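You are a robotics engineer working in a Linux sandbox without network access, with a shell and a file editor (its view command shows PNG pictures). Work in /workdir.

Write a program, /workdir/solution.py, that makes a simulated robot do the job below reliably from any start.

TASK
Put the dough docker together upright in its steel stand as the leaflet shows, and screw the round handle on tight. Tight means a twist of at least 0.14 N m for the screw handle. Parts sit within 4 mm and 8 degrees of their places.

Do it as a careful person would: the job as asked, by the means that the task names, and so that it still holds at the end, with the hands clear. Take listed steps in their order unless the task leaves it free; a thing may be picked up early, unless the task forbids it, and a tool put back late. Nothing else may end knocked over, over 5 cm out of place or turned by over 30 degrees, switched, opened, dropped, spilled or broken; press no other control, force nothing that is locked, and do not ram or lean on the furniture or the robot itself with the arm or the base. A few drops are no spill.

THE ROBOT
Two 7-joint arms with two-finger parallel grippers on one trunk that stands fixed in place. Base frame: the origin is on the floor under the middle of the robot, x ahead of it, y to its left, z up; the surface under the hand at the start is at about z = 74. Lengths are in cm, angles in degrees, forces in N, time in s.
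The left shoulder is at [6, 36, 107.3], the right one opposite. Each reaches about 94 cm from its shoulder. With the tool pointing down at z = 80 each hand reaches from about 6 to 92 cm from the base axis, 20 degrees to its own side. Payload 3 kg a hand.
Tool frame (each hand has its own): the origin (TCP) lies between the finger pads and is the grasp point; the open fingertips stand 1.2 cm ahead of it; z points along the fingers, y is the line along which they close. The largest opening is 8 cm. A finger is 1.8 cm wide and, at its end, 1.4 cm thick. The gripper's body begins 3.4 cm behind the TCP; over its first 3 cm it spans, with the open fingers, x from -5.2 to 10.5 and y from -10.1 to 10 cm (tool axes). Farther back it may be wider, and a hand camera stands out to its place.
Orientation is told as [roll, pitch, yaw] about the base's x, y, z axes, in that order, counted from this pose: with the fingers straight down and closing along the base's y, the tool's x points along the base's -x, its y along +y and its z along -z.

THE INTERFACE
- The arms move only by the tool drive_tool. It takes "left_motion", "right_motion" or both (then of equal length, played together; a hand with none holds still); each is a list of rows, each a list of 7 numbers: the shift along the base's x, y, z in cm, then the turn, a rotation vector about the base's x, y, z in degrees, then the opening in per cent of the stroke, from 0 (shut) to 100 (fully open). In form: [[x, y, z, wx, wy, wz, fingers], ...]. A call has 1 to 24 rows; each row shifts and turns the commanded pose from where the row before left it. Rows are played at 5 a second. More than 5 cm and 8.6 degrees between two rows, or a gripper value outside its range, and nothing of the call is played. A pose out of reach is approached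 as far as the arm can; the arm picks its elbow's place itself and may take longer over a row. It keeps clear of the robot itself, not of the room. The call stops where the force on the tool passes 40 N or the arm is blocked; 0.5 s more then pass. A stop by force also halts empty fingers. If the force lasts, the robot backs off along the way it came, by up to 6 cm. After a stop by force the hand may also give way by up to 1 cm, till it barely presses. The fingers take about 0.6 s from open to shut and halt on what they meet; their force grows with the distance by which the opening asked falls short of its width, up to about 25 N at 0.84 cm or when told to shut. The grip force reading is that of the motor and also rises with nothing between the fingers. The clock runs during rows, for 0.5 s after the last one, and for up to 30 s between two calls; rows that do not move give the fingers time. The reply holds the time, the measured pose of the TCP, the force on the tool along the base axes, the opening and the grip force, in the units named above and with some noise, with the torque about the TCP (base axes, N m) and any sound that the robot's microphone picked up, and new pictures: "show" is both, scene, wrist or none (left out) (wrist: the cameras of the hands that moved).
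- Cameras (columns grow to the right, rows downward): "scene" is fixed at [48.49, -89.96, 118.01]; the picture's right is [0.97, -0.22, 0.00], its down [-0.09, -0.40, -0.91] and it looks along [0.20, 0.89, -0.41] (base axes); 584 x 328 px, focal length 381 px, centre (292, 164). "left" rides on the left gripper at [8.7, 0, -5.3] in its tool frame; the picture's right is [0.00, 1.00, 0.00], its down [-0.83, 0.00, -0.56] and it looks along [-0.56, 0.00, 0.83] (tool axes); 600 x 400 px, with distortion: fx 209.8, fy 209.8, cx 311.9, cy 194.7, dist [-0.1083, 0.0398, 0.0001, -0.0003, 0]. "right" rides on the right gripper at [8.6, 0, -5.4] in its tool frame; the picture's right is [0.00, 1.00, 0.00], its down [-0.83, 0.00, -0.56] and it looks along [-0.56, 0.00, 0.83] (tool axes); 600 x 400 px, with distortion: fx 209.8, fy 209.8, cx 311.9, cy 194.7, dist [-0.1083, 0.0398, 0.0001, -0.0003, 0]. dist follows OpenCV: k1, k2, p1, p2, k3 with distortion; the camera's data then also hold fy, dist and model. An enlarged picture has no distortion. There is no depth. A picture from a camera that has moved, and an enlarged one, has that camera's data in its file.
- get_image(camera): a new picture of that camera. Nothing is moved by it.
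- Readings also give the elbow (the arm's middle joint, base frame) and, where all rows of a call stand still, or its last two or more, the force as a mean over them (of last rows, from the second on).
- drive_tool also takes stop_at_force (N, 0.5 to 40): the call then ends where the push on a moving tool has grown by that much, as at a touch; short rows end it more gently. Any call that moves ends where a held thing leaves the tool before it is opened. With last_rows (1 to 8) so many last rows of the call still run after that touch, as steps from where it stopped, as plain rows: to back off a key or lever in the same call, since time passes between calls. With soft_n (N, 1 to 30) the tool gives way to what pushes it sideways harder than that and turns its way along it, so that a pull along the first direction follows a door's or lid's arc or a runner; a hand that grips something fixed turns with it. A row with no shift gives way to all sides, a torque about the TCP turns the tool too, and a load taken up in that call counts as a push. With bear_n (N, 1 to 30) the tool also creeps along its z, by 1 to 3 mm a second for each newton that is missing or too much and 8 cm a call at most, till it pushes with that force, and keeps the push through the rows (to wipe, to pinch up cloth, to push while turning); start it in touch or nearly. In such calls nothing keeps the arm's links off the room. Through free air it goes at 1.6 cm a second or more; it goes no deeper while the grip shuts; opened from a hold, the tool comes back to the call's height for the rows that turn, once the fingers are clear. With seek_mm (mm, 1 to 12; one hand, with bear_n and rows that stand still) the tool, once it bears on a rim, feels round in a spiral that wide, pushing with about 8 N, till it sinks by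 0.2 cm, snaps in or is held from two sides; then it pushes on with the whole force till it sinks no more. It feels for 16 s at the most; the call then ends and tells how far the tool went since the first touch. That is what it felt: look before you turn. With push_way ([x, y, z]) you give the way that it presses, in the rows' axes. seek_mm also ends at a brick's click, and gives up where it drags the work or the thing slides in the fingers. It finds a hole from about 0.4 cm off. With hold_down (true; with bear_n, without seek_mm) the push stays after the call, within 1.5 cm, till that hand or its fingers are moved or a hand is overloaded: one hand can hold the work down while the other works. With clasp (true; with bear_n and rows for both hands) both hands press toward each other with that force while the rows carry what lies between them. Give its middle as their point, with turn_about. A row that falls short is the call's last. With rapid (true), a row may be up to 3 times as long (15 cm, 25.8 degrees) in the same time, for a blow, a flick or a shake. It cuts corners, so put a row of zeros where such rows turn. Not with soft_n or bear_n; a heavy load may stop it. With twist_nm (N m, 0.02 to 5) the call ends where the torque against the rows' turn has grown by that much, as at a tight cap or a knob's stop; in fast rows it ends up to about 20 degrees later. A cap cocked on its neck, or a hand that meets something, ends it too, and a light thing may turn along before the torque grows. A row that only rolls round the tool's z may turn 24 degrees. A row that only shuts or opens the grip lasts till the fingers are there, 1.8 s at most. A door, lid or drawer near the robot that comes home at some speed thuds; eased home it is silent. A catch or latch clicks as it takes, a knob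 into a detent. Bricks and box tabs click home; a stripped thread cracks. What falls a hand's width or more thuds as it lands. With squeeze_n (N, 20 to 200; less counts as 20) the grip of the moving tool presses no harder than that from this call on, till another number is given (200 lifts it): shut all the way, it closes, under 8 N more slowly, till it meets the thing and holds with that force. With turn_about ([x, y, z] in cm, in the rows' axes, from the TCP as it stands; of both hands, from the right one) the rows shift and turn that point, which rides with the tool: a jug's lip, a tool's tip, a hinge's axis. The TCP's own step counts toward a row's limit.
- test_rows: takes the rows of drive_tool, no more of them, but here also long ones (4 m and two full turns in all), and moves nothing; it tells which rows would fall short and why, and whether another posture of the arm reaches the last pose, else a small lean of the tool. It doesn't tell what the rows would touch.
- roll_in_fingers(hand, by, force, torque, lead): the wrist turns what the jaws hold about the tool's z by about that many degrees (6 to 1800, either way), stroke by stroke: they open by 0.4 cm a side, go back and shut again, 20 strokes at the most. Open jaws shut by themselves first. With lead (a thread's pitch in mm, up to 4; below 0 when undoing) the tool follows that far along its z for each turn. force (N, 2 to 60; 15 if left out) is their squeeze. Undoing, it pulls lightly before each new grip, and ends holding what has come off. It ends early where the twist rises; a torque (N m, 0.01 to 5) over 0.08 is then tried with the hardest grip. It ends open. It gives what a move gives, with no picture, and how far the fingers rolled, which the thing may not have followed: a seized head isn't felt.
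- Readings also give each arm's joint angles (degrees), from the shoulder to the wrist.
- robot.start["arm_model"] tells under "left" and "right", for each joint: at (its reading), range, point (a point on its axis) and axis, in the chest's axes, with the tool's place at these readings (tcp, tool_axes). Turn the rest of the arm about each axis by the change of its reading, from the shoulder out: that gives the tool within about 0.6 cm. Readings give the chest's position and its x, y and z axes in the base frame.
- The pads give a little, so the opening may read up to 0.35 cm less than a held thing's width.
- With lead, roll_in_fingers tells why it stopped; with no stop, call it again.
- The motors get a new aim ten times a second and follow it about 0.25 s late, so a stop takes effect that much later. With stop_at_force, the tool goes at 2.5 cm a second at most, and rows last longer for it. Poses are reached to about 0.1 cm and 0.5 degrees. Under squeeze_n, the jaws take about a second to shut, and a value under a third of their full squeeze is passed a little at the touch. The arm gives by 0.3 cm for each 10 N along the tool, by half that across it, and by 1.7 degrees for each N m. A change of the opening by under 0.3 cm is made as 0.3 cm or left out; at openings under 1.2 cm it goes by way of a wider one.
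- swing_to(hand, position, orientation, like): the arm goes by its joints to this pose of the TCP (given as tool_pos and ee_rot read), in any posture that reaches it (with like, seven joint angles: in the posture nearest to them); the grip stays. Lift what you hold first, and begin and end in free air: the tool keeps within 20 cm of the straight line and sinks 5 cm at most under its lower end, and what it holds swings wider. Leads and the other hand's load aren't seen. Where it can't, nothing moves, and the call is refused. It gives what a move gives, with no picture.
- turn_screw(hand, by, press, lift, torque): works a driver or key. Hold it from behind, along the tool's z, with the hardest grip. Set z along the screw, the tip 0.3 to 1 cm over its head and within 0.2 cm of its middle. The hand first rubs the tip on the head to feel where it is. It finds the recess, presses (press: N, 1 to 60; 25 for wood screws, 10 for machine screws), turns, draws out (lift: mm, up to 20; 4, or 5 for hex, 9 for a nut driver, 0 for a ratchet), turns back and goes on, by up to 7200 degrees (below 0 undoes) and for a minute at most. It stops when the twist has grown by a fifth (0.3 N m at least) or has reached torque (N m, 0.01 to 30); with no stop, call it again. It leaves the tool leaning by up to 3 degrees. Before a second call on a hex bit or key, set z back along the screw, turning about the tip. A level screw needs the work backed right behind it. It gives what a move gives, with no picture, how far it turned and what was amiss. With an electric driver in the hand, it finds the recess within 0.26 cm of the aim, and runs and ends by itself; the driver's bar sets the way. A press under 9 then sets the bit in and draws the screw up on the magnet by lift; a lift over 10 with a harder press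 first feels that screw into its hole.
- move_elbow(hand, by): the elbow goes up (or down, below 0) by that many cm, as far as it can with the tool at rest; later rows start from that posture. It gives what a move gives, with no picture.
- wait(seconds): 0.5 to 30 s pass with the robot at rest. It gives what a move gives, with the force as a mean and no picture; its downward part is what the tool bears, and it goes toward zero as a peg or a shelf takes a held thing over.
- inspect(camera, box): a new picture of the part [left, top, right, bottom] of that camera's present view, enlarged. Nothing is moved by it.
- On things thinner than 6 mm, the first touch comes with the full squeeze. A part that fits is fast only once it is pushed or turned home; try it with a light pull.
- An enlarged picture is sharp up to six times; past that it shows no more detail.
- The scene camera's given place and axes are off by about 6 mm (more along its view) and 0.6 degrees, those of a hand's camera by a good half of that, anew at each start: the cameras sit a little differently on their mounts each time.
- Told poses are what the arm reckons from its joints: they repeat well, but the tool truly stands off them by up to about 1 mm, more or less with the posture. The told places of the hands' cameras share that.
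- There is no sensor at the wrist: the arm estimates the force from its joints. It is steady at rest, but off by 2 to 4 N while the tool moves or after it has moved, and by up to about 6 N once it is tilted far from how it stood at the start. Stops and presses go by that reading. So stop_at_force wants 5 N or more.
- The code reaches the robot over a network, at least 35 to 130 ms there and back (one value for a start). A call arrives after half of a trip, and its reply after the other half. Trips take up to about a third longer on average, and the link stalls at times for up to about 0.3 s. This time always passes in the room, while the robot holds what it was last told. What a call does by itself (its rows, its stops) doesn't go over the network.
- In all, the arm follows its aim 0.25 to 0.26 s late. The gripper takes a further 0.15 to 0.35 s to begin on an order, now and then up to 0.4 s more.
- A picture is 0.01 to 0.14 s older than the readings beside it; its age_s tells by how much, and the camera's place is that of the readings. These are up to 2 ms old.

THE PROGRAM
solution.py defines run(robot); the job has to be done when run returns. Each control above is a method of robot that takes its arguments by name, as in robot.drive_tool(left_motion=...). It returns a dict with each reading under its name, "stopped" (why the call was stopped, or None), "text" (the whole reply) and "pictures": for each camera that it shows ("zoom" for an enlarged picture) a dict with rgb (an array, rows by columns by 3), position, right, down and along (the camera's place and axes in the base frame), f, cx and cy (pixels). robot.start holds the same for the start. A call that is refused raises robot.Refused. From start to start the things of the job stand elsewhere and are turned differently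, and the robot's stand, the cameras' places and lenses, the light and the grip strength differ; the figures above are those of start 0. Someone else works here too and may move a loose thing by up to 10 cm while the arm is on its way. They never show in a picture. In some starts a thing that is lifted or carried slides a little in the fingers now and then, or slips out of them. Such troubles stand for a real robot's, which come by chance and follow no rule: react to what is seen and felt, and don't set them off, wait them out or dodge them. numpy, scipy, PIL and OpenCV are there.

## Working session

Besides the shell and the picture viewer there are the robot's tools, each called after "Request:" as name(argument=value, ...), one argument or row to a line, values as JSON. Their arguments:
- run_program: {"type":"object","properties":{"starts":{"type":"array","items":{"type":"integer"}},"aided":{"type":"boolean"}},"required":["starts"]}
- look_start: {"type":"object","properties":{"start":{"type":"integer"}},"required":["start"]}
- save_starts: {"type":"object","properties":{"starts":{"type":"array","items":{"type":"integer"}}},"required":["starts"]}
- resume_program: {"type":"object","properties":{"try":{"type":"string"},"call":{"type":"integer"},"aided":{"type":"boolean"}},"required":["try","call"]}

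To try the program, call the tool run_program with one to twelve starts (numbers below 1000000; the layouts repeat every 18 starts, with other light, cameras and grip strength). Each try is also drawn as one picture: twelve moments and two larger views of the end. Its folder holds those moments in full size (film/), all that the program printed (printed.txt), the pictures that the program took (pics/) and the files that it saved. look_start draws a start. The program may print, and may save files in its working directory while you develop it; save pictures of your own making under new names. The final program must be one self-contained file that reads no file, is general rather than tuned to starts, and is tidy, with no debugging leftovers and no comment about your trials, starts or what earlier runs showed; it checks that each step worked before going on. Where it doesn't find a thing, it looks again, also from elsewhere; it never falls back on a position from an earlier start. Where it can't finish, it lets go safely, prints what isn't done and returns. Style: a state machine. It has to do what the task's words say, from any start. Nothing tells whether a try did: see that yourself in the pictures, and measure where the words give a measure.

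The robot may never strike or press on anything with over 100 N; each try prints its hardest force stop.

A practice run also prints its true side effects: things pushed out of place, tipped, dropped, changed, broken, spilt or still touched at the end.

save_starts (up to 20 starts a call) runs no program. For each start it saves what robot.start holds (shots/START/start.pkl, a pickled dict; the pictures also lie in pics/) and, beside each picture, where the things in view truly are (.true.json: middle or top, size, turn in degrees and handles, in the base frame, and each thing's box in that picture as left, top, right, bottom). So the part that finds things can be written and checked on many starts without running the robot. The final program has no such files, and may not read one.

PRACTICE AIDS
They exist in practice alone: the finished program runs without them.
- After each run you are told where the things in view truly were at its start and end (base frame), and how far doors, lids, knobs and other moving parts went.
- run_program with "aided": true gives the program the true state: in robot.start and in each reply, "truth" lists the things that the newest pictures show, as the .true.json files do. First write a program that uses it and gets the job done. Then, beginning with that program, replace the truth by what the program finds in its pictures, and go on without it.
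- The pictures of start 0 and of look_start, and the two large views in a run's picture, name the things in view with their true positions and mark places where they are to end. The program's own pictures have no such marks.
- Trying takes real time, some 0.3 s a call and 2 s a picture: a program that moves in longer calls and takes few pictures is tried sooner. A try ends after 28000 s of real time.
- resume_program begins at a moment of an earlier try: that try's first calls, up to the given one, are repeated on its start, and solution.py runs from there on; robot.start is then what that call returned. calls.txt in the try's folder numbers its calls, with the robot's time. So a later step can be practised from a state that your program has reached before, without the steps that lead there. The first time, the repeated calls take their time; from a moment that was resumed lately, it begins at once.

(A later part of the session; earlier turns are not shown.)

```bash
cd /workdir && cat dev/p5_find.py
```

```text
# ---------------------------------------------------------------- finding things

CELL = 0.4
GRID = block(np.arange(26, 104, CELL), np.arange(-76, 76, CELL), (0,)).reshape(195, 380, 3)


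def wood_tone(views):
    """The colour of the table top in these views."""
    samples = []
    for view in views:
        pixels = view.project(GRID[20:130:3, 60:-60:3].reshape(-1, 3) + Z * TABLE)
        logs = view.read(view.logs, pixels[view.inside(pixels)])
        samples.append(np.c_[logs[:, 0] - logs[:, 1], logs[:, 2] - logs[:, 1], logs.mean(1)])
    samples = np.vstack(samples)
    red, blue = samples[:, 0], samples[:, 1]
    return tuple(np.median(samples[(red - blue > 0.4) & (red > 0.05) & (red < 0.55)], axis=0))


class Plan:
    """The table as seen from above, pieced together from several views."""

    def __init__(self, views, screens=()):
        self.views = views
        self.masks = [cv2.dilate(view.paint([body for body in screens if view.local(body)[:, 2].min() > 1],
                                            view.hidden.copy()), np.ones((5, 5), np.uint8)) for view in views]

    def show(self, colour, height):
        """How well each cell shows a colour at that height; cells that no view has seen give 0."""
        points, total, weights = GRID + Z * height, 0.0, 0.004
        for view, mask in zip(self.views, self.masks):
            pixels, ray = view.project(points), view.camera[:3, 3] - points
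            weight = view.inside(pixels) * (view.read(mask, pixels) == 0) * unit(ray)[..., 2] ** 4
            total, weights = total + weight * view.read(view.colour(colour), pixels), weights + weight
        return (total / weights).astype(np.float32)


def match(image, inner, outer, weight=1.0):
    """For each cell, the image's mean in one region round it less that in another; regions are tests of (x, y)."""
    x, y = np.mgrid[-64:65, -64:65] * CELL
    kernel = inner(x, y) / np.sum(inner(x, y)) - weight * outer(x, y) / np.sum(outer(x, y))
    return cv2.filter2D(image, -1, kernel.astype(np.float32), borderType=cv2.BORDER_CONSTANT)


def band(near, far):
    return lambda x, y: (np.hypot(x, y) >= near) & (np.hypot(x, y) < far)


def peaks(image, least, spacing, height):
    """The places where an image peaks, the highest first."""
    cells = np.argwhere((image == ndimage.maximum_filter(image, int(spacing / CELL) | 1)) & (image > least))
    found = []
    for i, j in sorted(cells, key=lambda cell: -image[tuple(cell)]):
        if all(apart(GRID[i, j], other) > spacing for other in found):
            found.append(GRID[i, j] + Z * height)
    return found


def fit_standing(kind, views, guesses):
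    """Fit a thing that stands level on the table to the views that show it largest."""
    best, most = None, 0.3
    for guess in guesses:
        thing = Thing(kind, guess)
        shown = [len(kind.shape.edges(guess, view, 900)[0]) for view in views]
        sights = [(views[i], kind.shape) for i in np.argsort(shown)[-3:] if shown[i] > 0.4 * max(shown)]
        thing.place, score = fit(sights, guess, [1.5, 1.5, 0.01, 0.05, 0.05, 3], reaches=(10, 8, 5, 4, 3), search=1.2)
        thing.score = score
        if score > most:
            best, most = thing, score
    return best


def find_stand(views):
    likeness = match(Plan(views).show("grey", TABLE + 2), band(0, 6.5), band(8, 9.5))
    return fit_standing(STAND, views, [level(spot) for spot in peaks(likeness, 0.3, 10, TABLE)[:2]])


def find_leaflet(views):
    likeness = match(Plan(views).show("pale", TABLE), lambda x, y: (x > 0) & (x < 3) & (np.abs(y) < 21),
                     lambda x, y: (x > -2) & (x < 1) & (np.abs(y) < 25) & ((x < 0) | (np.abs(y) > 22.5)))
    guesses = [frame(spot, turn(Z * yaw) @ turn(-Y * LEAFLET_LEAN))
               for spot in peaks(likeness, 0.3, 10, TABLE)[:1] for yaw in (-4, 0, 4)]
    return fit_standing(LEAFLET, views, guesses)


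def find_boards(views):
    """The two boards, the one with the axle's holder first."""
    green = cv2.morphologyEx(np.uint8(Plan(views).show("green", TABLE + 1.2) > 0.5), cv2.MORPH_OPEN, np.ones((3, 3)))
    labels, count = ndimage.label(green)
    guesses = []
    for label in 1 + np.argsort(ndimage.sum(green, labels, range(1, count + 1)))[::-1][:2]:
        (x, y), sides, yaw = cv2.minAreaRect(GRID[labels == label][:, :2].astype(np.float32))
        if min(sides) > 15:
            guesses.append(level((x, y, TABLE), wrap(yaw, 90)))
    pairs = [[fit_standing(kind, views, [guess]) for kind, guess in zip((AXLE_BOARD, PIN_BOARD), order)]
             for order in itertools.permutations(guesses, 2)]
    return max((pair for pair in pairs if all(pair)), key=lambda pair: sum(board.score for board in pair), default=[])


def find_table_top(views):
    """How far each cell lies inside the edge of the wooden top."""
    wood = cv2.morphologyEx(np.uint8(Plan(views).show("wood", TABLE) > 0.6), cv2.MORPH_OPEN, np.ones((9, 9)))
    labels, count = ndimage.label(wood)
    cells = np.argwhere(labels == 1 + np.argmax(ndimage.sum(wood, labels, range(1, count + 1))))
    top = cv2.fillConvexPoly(np.zeros_like(wood), cv2.convexHull(np.int32(cells[:, ::-1])), 1)
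    return ndimage.distance_transform_edt(np.pad(top, 1))[1:-1, 1:-1] * CELL


def find_loose(plan, top):
    """Where parts seem to lie within a mask of cells, by their colour and size."""
    height = TABLE + 1.6
    red, blue, pale, black = (plan.show(colour, height) * top for colour in ("red", "blue", "pale", "black"))
    likeness = {GUIDE: match(red, band(0.6, 2.2), band(4, 5), 0.5),
                SPACER: match(blue, band(0, 1.1), band(2.5, 3.5), 0.5),
                PIN_WHEEL: match(pale, band(0, 2.2), band(3.6, 4.8)),
                HANDLE: match(black, band(0, 1.4), band(4.4, 5.6), 1.5)}
    likeness[HANDLE] = cv2.GaussianBlur(np.maximum(likeness[HANDLE], 0), (0, 0), 1.0 / CELL) * 2
    return [Thing(kind, frame(spot)) for kind, image in likeness.items()
            for spot in peaks(image, 0.3, max(1.7 * kind.radius, kind.high * 1.5), height)[:ORDER.count(kind) + 2]]


def resting_turns(kind):
    """The ways in which a part may lie, as rough rotations."""
    def tipped(slant, count, period=360):
        return [turn(Z * a) @ turn(Y * slant) for a in np.arange(count) * period / count]

    if kind is HANDLE:
        return tipped(90, 36) + [np.eye(3)]
    if kind is AXLE:
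        return [lying @ turn(Z * a) for lying in tipped(92, 24) for a in (0, 90)]
    if kind is PIN_WHEEL:
        return [turn_onto(Z, lean[:, 2]) @ turn(Z * a) for lean in [np.eye(3)] + tipped(25, 5) for a in (0, 10, 20)]
    return [np.eye(3)] + tipped(45 if kind is SPACER else 25, 6) + tipped(90, 4, 180)


def fit_part(kind, views, guesses, spread, search=0.0):
    """The best of the fits of a part from several guesses: (frame, score)."""
    standing = kind is AXLE and guesses[0][2, 2] > 0.9
    sights = [(view, STANDING_AXLE if standing else kind.shape) for view in views]
    rough = sorted((fit(sights, guess, spread, reaches=(18, 12, 8, 5), search=search) for guess in guesses),
                   key=lambda result: -result[1])
    place, score = max((fit(sights, place, spread, reaches=(8, 5, 4, 3)) for place, _ in rough[:3]),
                       key=lambda result: result[1])
    if kind not in (HANDLE, AXLE) and place[2, 2] < 0:
        place = place @ frame(rotation=turn(X * 180))
    return place, score


def fit_resting(kind, views, middle):
    """Fit a part that lies anyhow near a point: (frame, score)."""
    best, half = (None, -1), Z * (kind.low + kind.high) / 2
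    spread = (1, 1, 1, 4, 4, 8) if kind in (HANDLE, AXLE) else (1, 1, 1, 15, 15, 15)
    for _ in range(4):
        guesses = [frame(middle, axes) @ frame(-half) for axes in resting_turns(kind)]
        found = fit_part(kind, views, guesses, spread, search=1.3)
        if kind is HANDLE:
            found = fit_part(kind, views, either_way(found[0]), spread)
        if found[1] < best[1] + 0.01:
            break
        best, middle = found, carry(found[0], half)
    return best


def either_way(place):
    """Guesses for the handle, whose two ends look much alike."""
    return [place @ frame(Z * slide, turn(X * flip)) for slide in (0, -0.5, 0.5) for flip in (0, 180)]
```

```bash
cd /workdir && cat dev/p6_job.py; cat dev/harness.py; cat build.py
```

```text
# ---------------------------------------------------------------- the job

LOOK_HEIGHT = 99.0  # of the TCP: the open fingers pass over the axle's tip
SURVEYS = [((42, 36), (66, 36), (66, 10), (46, 12)), ((36, 48), (58, 54), (70, 24), (56, 2), (38, 18))]
GOOD_FIT = 0.4
TWIST = 0.22  # N m
SETBACKS_A_STEP = 8


class Job:
    """The state machine: each state is a method that returns the next one."""

    def __init__(self, robot):
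        self.robot = robot
        self.arms = [Arm(robot, side) for side in ("left", "right")]
        self.scene = Scene(self.arms)
        self.arm = self.part = self.grasp = None
        self.surveys = self.setbacks = 0

    def run(self, state):
        while state:
            try:
                state = state()
            except (Setback, self.robot.Refused) as setback:
                print(f"Setback: {setback}.")
                self.setbacks += 1
                state = self.recover if self.setbacks <= SETBACKS_A_STEP else self.give_up

    @property
    def kind(self):
        """The sort of part that is due."""
        return ORDER[len(self.scene.built)]

    # ---- shared moves

    def travel(self, arm, goal, within=0.6, without=()):
        """Take an arm to a pose by a clear way, with the other arm at its home."""
        for other in self.arms:
            if other is not arm and apart(other.aim, other.home) > 1:
                other.go(*self.scene.route(other, other.home))
        arm.go(*self.scene.route(arm, goal, without), within=within)

    def two_views(self, arm, points, attitude, height, margin, without, used=()):
        views = []
        for pose in self.scene.vantages(arm, points, attitude, height, without, used):
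            self.travel(arm, pose)
            views.append(arm.look(points, margin))
        return views

    def measure(self, part):
        """Fit a loose part in two enlarged views, and from elsewhere if need be; False if it isn't there."""
        kind, used = part.kind, []
        arm = min(self.arms, key=lambda arm: apart(arm.shoulder, part.middle))
        attitude = [0, 0, heading(part.middle - arm.shoulder)]
        while not part.views and len(used) < 4:
            standing = kind is AXLE and part.place[2, 2] > 0.9
            points = part.points if standing else part.middle + circle(max(kind.radius, (kind.high - kind.low) / 2), 0)
            views = self.two_views(arm, points, attitude, LOOK_HEIGHT, 1.8, [part], used)
            if not views:
                break
            place, score = (fit_part(kind, views, [part.place], (0.5, 0.5, 0.1, 1, 1, 0.5), 1.3) if standing
                            else fit_resting(kind, views, part.middle))
            used += views
            if score > GOOD_FIT:
                part.place, part.views = place, views
        if not part.views:
            self.scene.loose.remove(part)
        return bool(part.views)

    def measure_in_hand(self, arm):
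        """Correct the place of the held part, which may have slid in the fingers."""
        held = arm.held
        far = held.kind.points[:, 2] < (-10 if held.kind is AXLE else np.inf)
        view = arm.look(carry(arm.tool, held.points[far]), 0.7, past_held=False)
        sights = [(view.seen_from(view.tool), held.kind.shape)]
        slack = [0.1, 0.03, 0.1, 1, 3, 1 if held.kind is AXLE else 4]
        place, score = fit(sights, held.place, slack, slack=0.1, search=0.15)
        for tilt in (0, -20, 20):
            guess = frame(rotation=turn(Y * tilt)) @ held.place
            slid, better = fit(sights, guess, [0.6, 0.05, 0.6, 2, 15, 15], slack=0.1, search=1.2)
            slid, better = fit(sights, slid, slack, slack=0.1)
            if better > 1.25 * score:
                place, score = slid, better
        if score < GOOD_FIT:
            raise Setback(f"the {held.kind.name} can't be made out in the fingers")
        held.place = place

    def rise(self, arm, by):
        arm.go(shifted(arm.aim, Z * by), step=2.5)

    # ---- states

    def calibrate(self):
        for arm in self.arms:
            for x, y in SURVEYS[0]:
                self.travel(arm, shifted(arm.home, [x - 42, (y - 36) * arm.outward, 0]))
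                if arm.calibrate() > GOOD_FIT:
                    break
            else:
                raise Setback(f"the {arm.side} camera can't make out its own fingers")
        return self.survey

    def survey(self):
        """Look over the whole table and note where everything is."""
        scene, views = self.scene, []
        spots = SURVEYS[self.setbacks > 1 and self.surveys % 2]
        self.surveys += 1
        for arm in self.arms:
            own = []
            for x, y in spots:
                self.travel(arm, np.r_[x, y * arm.outward, arm.home[2:]])
                own.append(arm.look())
            arm.tone = wood_tone(own)
            for view in own:
                view.tone = arm.tone
            views += own
        scene.update(views)
        return self.choose

    def choose(self):
        """Settle on the next part and on how to take it."""
        if len(self.scene.built) == len(ORDER):
            return self.finish
        for part in [part for part in self.scene.loose if part.kind is self.kind]:
            if part in self.scene.loose and self.measure(part):
                for other in [other for other in self.scene.loose if apart(other.middle, part.middle) < 7]:
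                    self.measure(other)
                self.part, self.grasp = part, self.scene.plan_pick(part)
                if self.grasp:
                    return self.pick
        raise Setback(f"no {self.kind.name} is in sight and within reach")

    def pick(self):
        """Take a last close look at the part, grip it and lift it."""
        part, kind = self.part, self.part.kind
        arm, held, planned, gap = self.grasp
        self.arm, arm.asked_gap = arm, gap
        closing = tool_axes(planned)[:, 1]
        upward = unit(Z - closing[2] * closing) * max(4.2, part.points[:, 2].max() - planned[2] + 2.4)
        self.travel(arm, shifted(planned, upward))
        points = part.points
        near = arm.look(points[np.linalg.norm(points - planned[:3], axis=1) < 8], 1.0)
        rested = frame(Z * self.scene.sunk(part)) @ part.place
        spread = (0.3, 0.3, 0.05, 1, 1, 0.5) if kind is AXLE else (0.3, 0.3, 0.05, 3, 3, 3)
        place, score = fit_part(kind, part.views + [near], [rested], spread, search=0.4)
        if score < GOOD_FIT or np.linalg.norm(place[:3, 3] - part.place[:3, 3]) > 0.6:
            part.views = []
            raise Setback(f"the {kind.name} is not where it was")
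        part.place = place
        pose = pose_near(place @ inverse(held), planned)
        arm.go(shifted(pose, upward * 0.6), within=0.08)
        if not arm.drive(pose, stop_at_force=10) and np.linalg.norm(arm.pose[:3] - pose[:3]) > 0.3:
            part.views = []
            raise Setback(f"the fingers met something on their way to the {kind.name}")
        self.scene.loose.remove(part)
        held = inverse(arm.tool) @ place
        arm.set_gap(0)
        if not -0.55 < arm.gap - kind.width < 0.3:
            raise Setback(f"the fingers closed to {arm.gap:.1f} cm on the {kind.name}")
        held[1, 3] -= carry(held, Z * kind.grips[0])[1]
        arm.held = Thing(kind, held)
        arm.go(shifted(arm.aim, Z * 4.5), step=1.2)
        return self.aim

    def aim(self):
        """Bring the part right over its place, measuring both with the same camera."""
        arm, scene, kind = self.arm, self.scene, self.kind
        cost, yaw, planned = scene.plan_mount(arm, kind, arm.held.place)
        if np.isinf(cost):
            return self.set_down
        target = scene.stand if kind is AXLE else scene.built[0]
        marks = carry(target.place, circle(1.5, STAND.high, 8) if kind is AXLE else AXLE.solids[0].points[::4])
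        hang = -(arm.load()[:, :3] @ tool_axes(planned)[2]).min()
        views = self.two_views(arm, marks, planned[3:], marks[:, 2].max() + hang + 3, 1.6, [target])
        self.measure_in_hand(arm)
        mouth = scene.find_mouth(views)
        cost, yaw, planned = scene.plan_mount(arm, kind, arm.held.place)
        if np.isinf(cost):
            return self.set_down
        over = pose_near(level(mouth + Z * (0.4 - kind.low), yaw) @ inverse(arm.held.place), planned)
        self.travel(arm, shifted(over, Z * 2))
        arm.go(over, within=0.04, step=1.2)
        return self.screw if kind is HANDLE else self.lower

    def lower(self):
        """Lower the axle into its socket, or a wheel or spacer over the thread, and let go."""
        arm, kind = self.arm, self.kind
        start, above = arm.pose, carry(arm.tool, arm.held.place[:3, 3])[2] - self.scene.seat(kind)[2, 3]
        depth = above + 0.2 if kind is AXLE else min(above - 0.15, 3.2 - kind.low)
        arm.drive(shifted(arm.aim, -Z * depth), stop_at_force=7)
        sunk = start[2] - arm.pose[2]
        if sunk < (above - 0.4 if kind is AXLE else THREAD + 0.75):
            raise Setback(f"the {kind.name} caught {sunk - 0.4:.1f} cm down its way")
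        arm.release(kind.width + 1.8)
        self.rise(arm, 5.5)
        return self.verify

    def verify(self):
        """See that the part sits in its place."""
        arm, kind = self.arm, self.kind
        part = Thing(kind, self.scene.seat(kind))
        arm.asked_gap = STROKE
        guesses = [part.place @ level((0, 0, 0), a) for a in ((0, 10, 20) if kind is PIN_WHEEL else (0,))]
        for quick in (True, False)[kind is AXLE:]:
            views = ([arm.look(part.points)] if quick else
                     self.two_views(arm, part.points, [0, 0, arm.aim[5]], LOOK_HEIGHT, 1.0, self.scene.built))
            place, score = fit_part(kind, views, guesses, (0.1, 0.1, 0.2, 1, 1, 0.5 if kind is AXLE else 4), search=0.3)
            if score > GOOD_FIT and abs(place[2, 3] - part.place[2, 3]) < 0.35:
                break
        else:
            raise Setback(f"the {kind.name} is not in its place")
        if kind is AXLE:
            part.place = place
        self.scene.built.append(part)
        self.setbacks = 0
        print(f"Step {len(self.scene.built)}: the {kind.name} is in place.")
        return self.choose

    def set_down(self):
        """Put the part down so that it can be taken in a better way or by the other arm."""
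        arm, kind = self.arm, self.arm.held.kind
        for _ in range(2):
            cost, pose, place = self.scene.plan_set_down(arm, kind, arm.held.place)
            if np.isinf(cost):
                raise Setback(f"there is no place to put the {kind.name} down")
            self.travel(arm, shifted(pose, Z * 2.5))
            before = arm.held.place
            self.measure_in_hand(arm)
            if angle(before[:3, 2], arm.held.place[:3, 2]) < 8:
                break
        pose = pose_near(place @ inverse(arm.held.place), pose)
        arm.go(shifted(pose, Z * 0.8), within=0.1, step=1.5)
        arm.drive(shifted(pose, -Z * 0.1), stop_at_force=6)
        arm.release(min(kind.width + 2, STROKE))
        self.scene.loose.insert(0, Thing(kind, place))
        self.rise(arm, 6)
        return self.choose

    def screw(self):
        return self.finish

    def recover(self):
        """Back out, and go on from what is now the case."""
        for arm in self.arms:
            if arm.held is None and arm.gap < 6:
                arm.release(arm.gap + 1.5)
            if arm.aim[2] < LOOK_HEIGHT:
                self.rise(arm, min(LOOK_HEIGHT - arm.aim[2], 6))
            if arm.held is None:
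                arm.asked_gap = STROKE
        return self.aim if self.arm and self.arm.held else self.survey

    def give_up(self):
        return None

    def finish(self):
        for arm in self.arms:
            self.travel(arm, arm.home)


def run(robot):
    job = Job(robot)
    job.run(job.calibrate)


# ================= development harness (never in the final file) =================
import pickle as _pk, time as _tm, os as _os, copy as _cp, traceback as _tb
np.set_printoptions(precision=2, suppress=True, linewidth=200)
_REC = []; _FITS = []; _STATE = {'n': 0, 'time': 0, 'pics': 0}
def say(*a):
    with open('log.txt', 'a') as f: print(f"[{_STATE['n']} t{_STATE['time']:.0f}]", *a, file=f)
class _Proxy:
    def __init__(s, r): s._r = r; s.start = r.start; s.Refused = r.Refused
    def __getattr__(s, name):
        def call(**kw):
            try: r = getattr(s._r, name)(**kw)
            except s._r.Refused as e:
                say('   REFUSED', name, e); _REC.append((name, kw, e)); _STATE['n'] += 1; raise
            _STATE['n'] += 1; _STATE['time'] = r.get('time', _STATE['time']); _REC.append((name, kw, r))
            if r.get('pictures'): _STATE['pics'] += 1
            ex = [l for l in r['text'].split('\n') if l and not l.startswith(('left_', 'right_', 'chest', 'time')) and 'joints allow' not in l]
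            if name not in ('inspect', 'get_image'):
                h = kw.get('hand') or ('left' if 'left_motion' in kw else 'right')
                opt = {k: v for k, v in kw.items() if not k.endswith('motion')}
                if ex or r['stopped'] or set(opt) - {'stop_at_force'}:
                    say('   ', name, h, opt, 'pos', r.get(h + '_tool_pos'), r.get(h + '_ee_rot'), 'F', r.get(h + '_force'), 'T', r.get(h + '_ft_torque'), 'gap', r.get(h + '_finger_gap'), '|', r['stopped'], ex)
            return r
        return call
def _desc(f): return f"{f[:3,3]} axis {f[:3,2]} tilt {angle(f[:3,2],Z):.1f} yaw {heading(f[:,0]):.1f}"
_fp = fit_part
def fit_part(kind, views, guesses, *a, **k):
    t = _tm.time(); r = _fp(kind, views, guesses, *a, **k)
    if _FITS and _FITS[-1][1] == [v.idx for v in views] and abs(_FITS[-1][3] - r[1]) < .015: return r
    _FITS.append((kind.name, [v.idx for v in views], r[0], r[1]))
    say(f'  fit#{len(_FITS)-1}', kind.name, [v.idx for v in views], _desc(r[0]), f'score {r[1]:.2f} ({_tm.time()-t:.1f}s)'); return r
_look = Arm.look
_VIEWS = {}
def _look2(s, *a, **k):
    v = _look(s, *a, **k); v.idx = len(_REC) - 1; _VIEWS[v.idx] = dict(camera=v.camera, tool=v.tool, tone=v.tone, hidden=np.packbits(v.hidden), side=s.side, gap=s.gap); return v
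Arm.look = _look2
_cal = Arm.calibrate
def _cal2(s):
    r = _cal(s); say('  calib', s.side, s.correction[:3, 3], turn_vector(s.correction[:3, :3]), f'score {r:.2f}'); return r
Arm.calibrate = _cal2
_fit = fit; _LAST = []
def fit(sights, *a, **k):
    r = _fit(sights, *a, **k); _LAST.append((sights, r)); del _LAST[:-12]; return r
_mih = Job.measure_in_hand
def _mih2(s, arm):
    b = arm.held.place; del _LAST[:]
    try: _mih(s, arm)
    finally:
        sc = [r[1] for _, r in _LAST]; v = _LAST[0][0][0][0]; p = arm.held.place
        _FITS.append((arm.held.kind.name, [v.idx], v.tool @ p, max(sc), v.tool @ b))
        say(f'  inhand#{len(_FITS)-1}', arm.held.kind.name, [v.idx], p[:3, 3], 'moved', p[:3, 3] - b[:3, 3], turn_vector(p[:3, :3] @ b[:3, :3].T), 'scores', np.array(sc)[[0, 2, 4, 6][:len(sc) // 2 + 1]], 'gap', arm.gap)
Job.measure_in_hand = _mih2
_fm = Scene.find_mouth
def _fm2(s, views):
    del _LAST[:]
    try: return _fm(s, views)
    finally:
        if _LAST:
            p, sc = max((r for _, r in _LAST), key=lambda r: r[1]); _FITS.append(('tip' if s.built else 'socket', [v.idx for v in views], p, sc))
            say(f'  mouth#{len(_FITS)-1}', [v.idx for v in views], _desc(p), f'score {sc:.2f}')
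Scene.find_mouth = _fm2
_up = Scene.update
def _up2(s, views):
    try: _up(s, views)
    finally:
        say('  views', [v.idx for v in views], 'tones', np.array([a.tone for a in s.arms]).ravel())
        say('  fixtures', '; '.join(f"{t.kind.name} {t.place[:2,3]} {heading(t.place[:,1])-90:.1f} {getattr(t,'score',0):.2f}" for t in s.fixtures))
        say('  loose', '; '.join(f"{t.kind.name} {t.middle[:2]}" for t in s.loose))
Scene.update = _up2
_pp = Scene.plan_pick
def _pp2(s, part):
    t = _tm.time(); r = _pp(s, part)
    say('  plan', part.kind.name, r and f'{r[0].side} {r[2]} held {r[1][:3, 3]} tau {angle(-Z, r[1][:3, 2]):.0f} gap {r[3]:.1f}', f'sunk {s.sunk(part):.2f} ({_tm.time()-t:.1f}s)'); return r
Scene.plan_pick = _pp2
def _snapshot(job):
    memo = {id(job.robot): None}
    for a in job.arms: memo[id(a.readings)] = None; memo[id(a.lens)] = {k: (v if k != 'rgb' else np.zeros((400, 600, 0))) for k, v in a.lens.items()}
    things = job.scene.loose + ([job.part] if job.part else [])
    for t in things:
        for v in t.views: v.maps = {}
    for k in _KINDS: memo[id(k)] = k.name
    j = _cp.deepcopy(job, memo)
    def plain(o):
        if isinstance(o, (Job, Arm, Scene, Thing, View)):
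            if id(o) not in seen:
                seen[id(o)] = d = {'__c': type(o).__name__}; d.update({k: plain(v) for k, v in o.__dict__.items()})
                if 'logs' in d: d['logs'] = d['logs'].astype(np.float16)
            return seen[id(o)]
        if isinstance(o, (list, tuple)): return type(o)(plain(v) for v in o)
        return o
    seen = {}
    return plain(j)
_KINDS = [GUIDE, SPACER, PIN_WHEEL, HANDLE, AXLE, STAND, LEAFLET, AXLE_BOARD, PIN_BOARD]
def _restore(d, robot, readings):
    seen = {}
    def make(o):
        if isinstance(o, dict) and '__c' in o:
            if id(o) not in seen:
                seen[id(o)] = x = object.__new__(globals()[o['__c']]); x.__dict__.update({k: make(v) for k, v in o.items() if k != '__c'})
                if isinstance(x, Thing): x.kind = next(k for k in _KINDS if k.name == x.kind)
                if isinstance(x, View): x.logs = x.logs.astype(np.float32)
                if isinstance(x, (Arm, Job)): x.robot = robot
                if isinstance(x, Arm): x.readings = dict(readings)
            return seen[id(o)]
        if isinstance(o, (list, tuple)): return type(o)(make(v) for v in o)
        return o
    return make(d)
def _wrap_state(name):
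    f = getattr(Job, name)
    def g(s):
        say('STATE', name, len(s.scene.built))
        if name in ('choose', 'aim', 'screw', 'recover', 'set_down') and SAVE:
            _pk.dump((name, _snapshot(s), {k: v for k, v in s.arms[0].readings.items() if k != 'pictures'}), open(f"ck_{_STATE['n']:04d}.pkl", 'wb'))
        if STOP_AT and STOP_AT(s, name): return None
        try: return f(s)
        except Setback as e: say('SETBACK', e); raise
    setattr(Job, name, g)
for _n in 'calibrate survey choose pick aim lower verify set_down screw tighten inspect recover give_up finish'.split():
    if hasattr(Job, _n): _wrap_state(_n)
SAVE = True; STOP_AT = None; RESUME = None; SCRIPT = None
def run(robot):
    proxy = _Proxy(robot)
    try:
        if RESUME:
            name, d, _ = _pk.load(open(RESUME, 'rb')); _STATE['n'] = int(RESUME[-8:-4]); job = _restore(d, proxy, robot.start)
            (SCRIPT or (lambda j: j.run(getattr(j, name))))(job)
        else:
            job = Job(proxy); (SCRIPT or (lambda j: j.run(j.calibrate)))(job)
    except Exception:
        say(_tb.format_exc()); print(_tb.format_exc()[-700:])
    finally:
        _pk.dump(dict(start=robot.start, rec=[(n, k, r if isinstance(r, dict) else str(r)) for n, k, r in _REC], fits=_FITS, views=_VIEWS), open('rec.pkl', 'wb'))
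import sys,os
src=''.join(open(f'/workdir/dev/{n}').read() for n in sorted(os.listdir('/workdir/dev')) if n[0]=='p' and n[1].isdigit() and n.endswith('.py'))
if sys.argv[1:2]!=['final']:
    src+=open('/workdir/dev/harness.py').read()+'\n'.join(open(a).read() if os.path.exists(a) else a for a in sys.argv[1:])+'\n'
compile(src,'s','exec'); open('/workdir/solution.py','w').write(src); print(src.count('\n'),'lines')
```

```bash
cd /workdir; ls runs; ls runs/010* | head -30; cat dev/s_screw.py; cut -c1-330 runs/010*/log.txt | tail -50
```

```text
002_start0
003_start0
004_start1
004_start15
004_start4
005_start4
006_start4
007_start12
008_start4
009_start4
010_start4
calls.txt
ck_0291.pkl
ck_0302.pkl
ck_0308.pkl
ck_0321.pkl
ck_0330.pkl
ck_0340.pkl
ck_0350.pkl
film
film.png
log.txt
pics
printed.txt
rec.pkl
solution.py
RESUME='/workdir/runs/009_start4/ck_0291.pkl'
STOP_AT=lambda j,n: j.setbacks>1
def _screw(j):
    _pk.dump(('screw',_snapshot(j),{}),open(f"ck_{_STATE['n']:04d}.pkl",'wb'))
    arm=j.arm; tip=j.scene.built[0].place[2,3]
    def tell(t):
        say(t,'ferrule under tip',round(tip-carry(arm.tool@arm.held.place,Z*-3.5)[2],2),arm.pose,'F',arm.reading('force'),'T',arm.reading('ft_torque'),'gap',arm.gap,'q7',arm.reading('joint angles')[6])
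    tell('start')
    arm.drive(shifted(arm.aim,-Z*1.6),step=.2,stop_at_force=6); tell('touch')
    arm.look(carry(arm.tool,arm.held.points),1)
    for k in range(2):
        arm.call('drive_tool',**{arm.side+'_motion':[[0,0,0,0,0,-15,0]]*4},bear_n=5); tell('turned 60')
    for k in range(3):
        r=arm.call('roll_in_fingers',hand=arm.side,by=900,force=20,torque=0.22,lead=1.25); tell('rolled'); say(r['text'][-600:])
        arm.look(carry(j.scene.built[0].place,lathe((2,-2),(2,5))),1)
        if 'twist' in str(r['stopped']) or 'tight' in r['text'] or 'rose' in r['text']: break
    arm.aim=arm.pose; arm.release(); j.rise(arm,6)
    arm.call('inspect',camera='scene',box=[200,60,440,195])
Job.screw=_screw
right_ee_rot: [0.1, -0.2, -0.2]
right_force: [0.2, 0.8, -0.7]
right_mean force: [0.22, 0.84, -0.68]
right_ft_torque: [0.01, -0.04, 0.19]
right_finger_gap: 4.39
right_grip_force: 0.2
right_joint angles: [24.1, -32.7, -24.1, 156.1, -15.5, 55.1, 12.5]
right_elbow: [-2.39, -43.53, 138.01]
chest position: [-0.03, 0.02, 107.3]
chest axes: [[1.0, 0.0, 0.0], [0.0, 1.0, 0.0], [0.0, 0.0, 1.0]]
fingers rolled: 900.0
strokes: 6
[357 t576]     roll_in_fingers left {'hand': 'left', 'by': 900, 'force': 20, 'torque': 0.22, 'lead': 1.25} pos [64.57, -3.21, 99.42] [-0.4, -3.1, -150.7] F [-1.5, 1.0, 0.5] T [-0.13, -0.19, 0.0] gap 3.72 | None ['fingers rolled: 900.0', 'strokes: 7']
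[357 t576] rolled ferrule under tip 0.95 [  64.57   -3.21   99.42   -0.4    -3.1  -150.7 ] F [-1.5  1.   0.5] T [-0.13 -0.19  0.  ] gap 3.72 q7 -109.3
[357 t576] ]
left_finger_gap: 3.72
left_grip_force: 0.0
left_joint angles: [11.9, 36.0, 28.2, 82.2, -14.6, 67.5, -109.3]
left_elbow: [29.09, 27.2, 128.59]
right_tool_pos: [41.94, -35.95, 101.93]
right_ee_rot: [0.1, -0.2, -0.2]
right_force: [1.0, 0.5, 0.3]
right_mean force: [1.02, 0.49, 0.28]
right_ft_torque: [0.04, -0.01, 0.1]
right_finger_gap: 4.39
right_grip_force: 0.1
right_joint angles: [23.9, -32.6, -24.0, 156.1, -15.4, 55.1, 12.5]
right_elbow: [-2.39, -43.38, 137.98]
chest position: [-0.03, 0.02, 107.3]
chest axes: [[1.0, 0.0, 0.0], [0.0, 1.0, 0.0], [0.0, 0.0, 1.0]]
fingers rolled: 900.0
strokes: 7
[359 t604]     roll_in_fingers left {'hand': 'left', 'by': 900, 'force': 20, 'torque': 0.22, 'lead': 1.25} pos [64.66, -3.18, 99.55] [0.2, -3.2, -160.0] F [0.3, 2.7, -0.4] T [-0.24, 0.1, 0.06] gap 3.74 | the twist at the wrist rose to the torque asked for ['fingers rolled: 228.0', 'strokes: 4', 'stopped: the twist at the wrist r
[359 t604] rolled ferrule under tip 0.82 [  64.66   -3.18   99.55    0.2    -3.2  -160.  ] F [ 0.3  2.7 -0.4] T [-0.24  0.1   0.06] gap 3.74 q7 -118.1
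[359 t604] s: [10.5, 36.5, 30.1, 81.8, -15.7, 68.0, -118.1]
left_elbow: [29.4, 27.52, 128.4]
right_tool_pos: [41.94, -35.94, 101.93]
right_ee_rot: [0.1, -0.2, -0.2]
right_force: [0.2, 0.7, 0.2]
right_mean force: [0.26, 0.7, 0.18]
right_ft_torque: [-0.06, -0.13, 0.11]
right_finger_gap: 4.39
right_grip_force: 0.0
right_joint angles: [23.9, -32.6, -24.0, 156.1, -15.4, 55.0, 12.5]
right_elbow: [-2.39, -43.38, 137.98]
chest position: [-0.03, 0.02, 107.3]
chest axes: [[1.0, 0.0, 0.0], [0.0, 1.0, 0.0], [0.0, 0.0, 1.0]]
fingers rolled: 228.0
strokes: 4
stopped: the twist at the wrist rose to the torque asked for
```

View /workdir/start0/pics/000_scene.png

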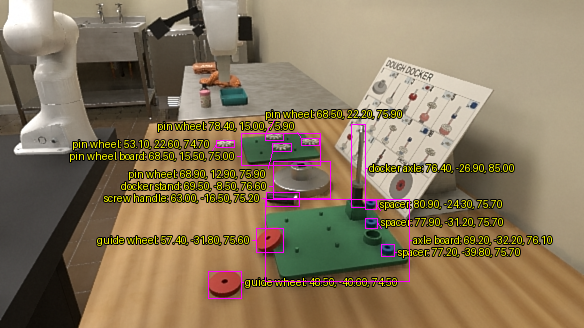

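```bash
cd /workdir && grep -E '^\[' runs/010*/log.txt | cut -c1-260 | tail -40; tail -80 runs/010_start4/calls.txt | cut -c1-200
```

```text
[296 t350]   plan handle right [ 61.42 -32.21  76.73   0.    10.43  38.2 ] held [1.82 0.   0.62] tau 80 gap 4.2 sunk -0.05 (1.5s)
[296 t350] STATE pick 10
[298 t355]   fit#4 handle [2, 4, 6] [ 59.89 -33.45  76.49] axis [ 0.79  0.62 -0.01] tilt 90.5 yaw -57.3 score 0.68 (0.0s)
[302 t360] STATE aim 10
[302 t360] STATE set_down 10
[304 t365]   inhand#5 handle [12] [1.86 0.01 0.71] moved [0.02 0.01 0.09] [ 0.05  0.45 -0.21] scores [0.68 0.68 0.52 0.27] gap 2.29
[308 t370] STATE choose 10
[314 t381]   fit#6 handle [20, 22] [48.44  1.72 75.25] axis [ 0.7   0.71 -0.01] tilt 90.5 yaw -149.0 score 0.68 (0.5s)
[314 t381]   plan handle left [  49.78    3.07   75.54    0.    -20.51 -134.68] held [-1.68  0.    0.93] tau 70 gap 4.2 sunk 0.00 (3.6s)
[314 t381] STATE pick 10
[316 t390]   fit#7 handle [20, 22, 24] [48.56  1.76 75.27] axis [ 0.71  0.71 -0.01] tilt 90.8 yaw -173.4 score 0.67 (0.0s)
[321 t397] STATE aim 10
[321 t397] STATE set_down 10
[324 t406]   inhand#8 handle [32] [-1.8   0.02  1.16] moved [-0.1   0.01  0.15] [ 0.05 -0.3  -0.02] scores [0.78 0.75 0.31 0.66] gap 2.29
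[330 t413] STATE choose 10
[334 t419]   fit#9 handle [40, 42] [75.84 41.89 77.67] axis [0. 0. 1.] tilt 0.2 yaw 9.6 score 0.67 (0.4s)
[334 t419]   fit#10 handle [40, 42] [75.87 41.9  77.63] axis [0. 0. 1.] tilt 0.4 yaw 4.3 score 0.64 (0.4s)
[334 t419]   fit#11 handle [40, 42] [75.83 41.88 77.69] axis [0. 0. 1.] tilt 0.2 yaw 9.9 score 0.66 (0.0s)
[334 t419]   plan handle left [75.84 41.89 79.7  -0.11  0.2   3.08] held [-0.   0.   2.2] tau 0 gap 4.2 sunk -0.18 (1.0s)
[334 t419] STATE pick 10
[336 t423]   fit#12 handle [40, 42, 44] [75.96 41.98 77.5 ] axis [0. 0. 1.] tilt 0.1 yaw 8.5 score 0.57 (0.0s)
[340 t429] STATE aim 10
[345 t434]   inhand#13 handle [53] [-0.07 -0.03  2.21] moved [-0.08 -0.03  0.03] [-0.01  3.14 -0.18] scores [0.86 0.86 0.47 0.39] gap 2.32
[345 t434]   mouth#14 [50, 52] [64.43 -3.56 94.67] axis [-0. -0.  1.] tilt 0.2 yaw -0.0 score 0.61
[350 t439] start ferrule under tip -0.4 [ 64.29  -3.42 100.77   0.1   -2.9  -30.  ] F [-0.4  1.9 -1.9] T [-0.23 -0.06  0.07] gap 2.32 q7 -1.2
[351 t441]     drive_tool left {'stop_at_force': 6} pos [64.26, -3.42, 99.76] [0.1, -2.8, -30.0] F [-1.3, 1.9, 1.0] T [-0.11, -0.03, 0.17] gap 2.32 | stopped in row 8 (left hand): the force on the tool changed by as much as was asked; the commanded pose now li
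[351 t441] touch ferrule under tip 0.61 [ 64.26  -3.42  99.76   0.1   -2.8  -30.  ] F [-1.3  1.9  1. ] T [-0.11 -0.03  0.17] gap 2.32 q7 -1.2
[353 t443]     drive_tool left {'bear_n': 5} pos [64.32, -3.34, 99.73] [0.5, -2.8, -90.4] F [1.3, 3.6, 5.2] T [-0.14, 0.03, 0.1] gap 2.32 | None []
[353 t443] turned 60 ferrule under tip 0.64 [ 64.32  -3.34  99.73   0.5   -2.8  -90.4 ] F [1.3 3.6 5.2] T [-0.14  0.03  0.1 ] gap 2.32 q7 -59.6
[354 t444]     drive_tool left {'bear_n': 5} pos [64.31, -3.46, 99.71] [0.3, -2.2, -150.4] F [0.8, 2.2, 4.0] T [-0.12, -0.23, 0.05] gap 2.32 | None []
[354 t444] turned 60 ferrule under tip 0.67 [  64.31   -3.46   99.71    0.3    -2.2  -150.4 ] F [0.8 2.2 4. ] T [-0.12 -0.23  0.05] gap 2.32 q7 -116.0
[355 t510]     roll_in_fingers left {'hand': 'left', 'by': 900, 'force': 20, 'torque': 0.22, 'lead': 1.25} pos [64.51, -3.23, 99.54] [-0.4, -2.9, -150.1] F [-0.3, 2.0, -0.9] T [-0.12, 0.09, 0.03] gap 3.65 | None ['fingers rolled: 900.0', 'strokes: 6']
[355 t510] rolled ferrule under tip 0.83 [  64.51   -3.23   99.54   -0.4    -2.9  -150.1 ] F [-0.3  2.  -0.9] T [-0.12  0.09  0.03] gap 3.65 q7 -109.9
[355 t510] eft_finger_gap: 3.65
[357 t576]     roll_in_fingers left {'hand': 'left', 'by': 900, 'force': 20, 'torque': 0.22, 'lead': 1.25} pos [64.57, -3.21, 99.42] [-0.4, -3.1, -150.7] F [-1.5, 1.0, 0.5] T [-0.13, -0.19, 0.0] gap 3.72 | None ['fingers rolled: 900.0', 'strokes: 7']
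[357 t576] rolled ferrule under tip 0.95 [  64.57   -3.21   99.42   -0.4    -3.1  -150.7 ] F [-1.5  1.   0.5] T [-0.13 -0.19  0.  ] gap 3.72 q7 -109.3
[357 t576] ]
[359 t604]     roll_in_fingers left {'hand': 'left', 'by': 900, 'force': 20, 'torque': 0.22, 'lead': 1.25} pos [64.66, -3.18, 99.55] [0.2, -3.2, -160.0] F [0.3, 2.7, -0.4] T [-0.24, 0.1, 0.06] gap 3.74 | the twist at the wrist rose to the torque asked for ['fi
[359 t604] rolled ferrule under tip 0.82 [  64.66   -3.18   99.55    0.2    -3.2  -160.  ] F [ 0.3  2.7 -0.4] T [-0.24  0.1   0.06] gap 3.74 q7 -118.1
[359 t604] s: [10.5, 36.5, 30.1, 81.8, -15.7, 68.0, -118.1]
284 337.4 s inspect
285 337.5 s inspect
286 338.9 s drive_tool
287 340.2 s drive_tool
288 341.9 s drive_tool
289 343.1 s drive_tool
290 344.6 s drive_tool
291 344.7 s inspect
292 346.4 s drive_tool
293 347.2 s drive_tool
294 347.3 s inspect
295 349.6 s drive_tool
296 349.7 s inspect
297 355.1 s drive_tool
298 355.2 s inspect
299 356.0 s drive_tool
300 357.7 s drive_tool
301 358.9 s drive_tool
302 360.5 s drive_tool
303 364.6 s drive_tool
304 364.7 s inspect
305 366.0 s drive_tool
306 367.0 s drive_tool
307 368.2 s drive_tool
308 369.6 s drive_tool
309 372.9 s drive_tool
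310 375.5 s drive_tool
311 378.1 s drive_tool
312 378.2 s inspect
313 380.6 s drive_tool
314 380.7 s inspect
315 390.2 s drive_tool
316 390.3 s inspect
317 391.1 s drive_tool
318 392.0 s drive_tool
319 393.6 s drive_tool
320 395.5 s drive_tool
321 397.2 s drive_tool
322 402.7 s drive_tool
323 406.3 s drive_tool
324 406.4 s inspect
325 407.7 s drive_tool
326 408.5 s drive_tool
327 409.3 s drive_tool
328 410.3 s drive_tool
329 411.7 s drive_tool
330 413.1 s drive_tool
331 417.1 s drive_tool
332 417.2 s inspect
333 419.4 s drive_tool
334 419.6 s inspect
335 423.4 s drive_tool
336 423.5 s inspect
337 424.4 s drive_tool
338 426.0 s drive_tool
339 427.4 s drive_tool
340 429.0 s drive_tool
341 432.0 s drive_tool
342 432.1 s inspect
343 433.7 s drive_tool
344 433.8 s inspect
345 433.9 s inspect
346 435.3 s drive_tool
347 436.5 s drive_tool
348 437.3 s drive_tool
349 438.2 s drive_tool
350 439.0 s drive_tool
351 441.2 s drive_tool
352 441.3 s inspect
353 442.7 s drive_tool
354 444.1 s drive_tool
355 509.8 s roll_in_fingers
356 509.9 s inspect
357 576.0 s roll_in_fingers
358 576.1 s inspect
359 604.3 s roll_in_fingers
360 604.4 s inspect
361 605.8 s drive_tool
362 607.2 s drive_tool
363 607.4 s inspect
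```

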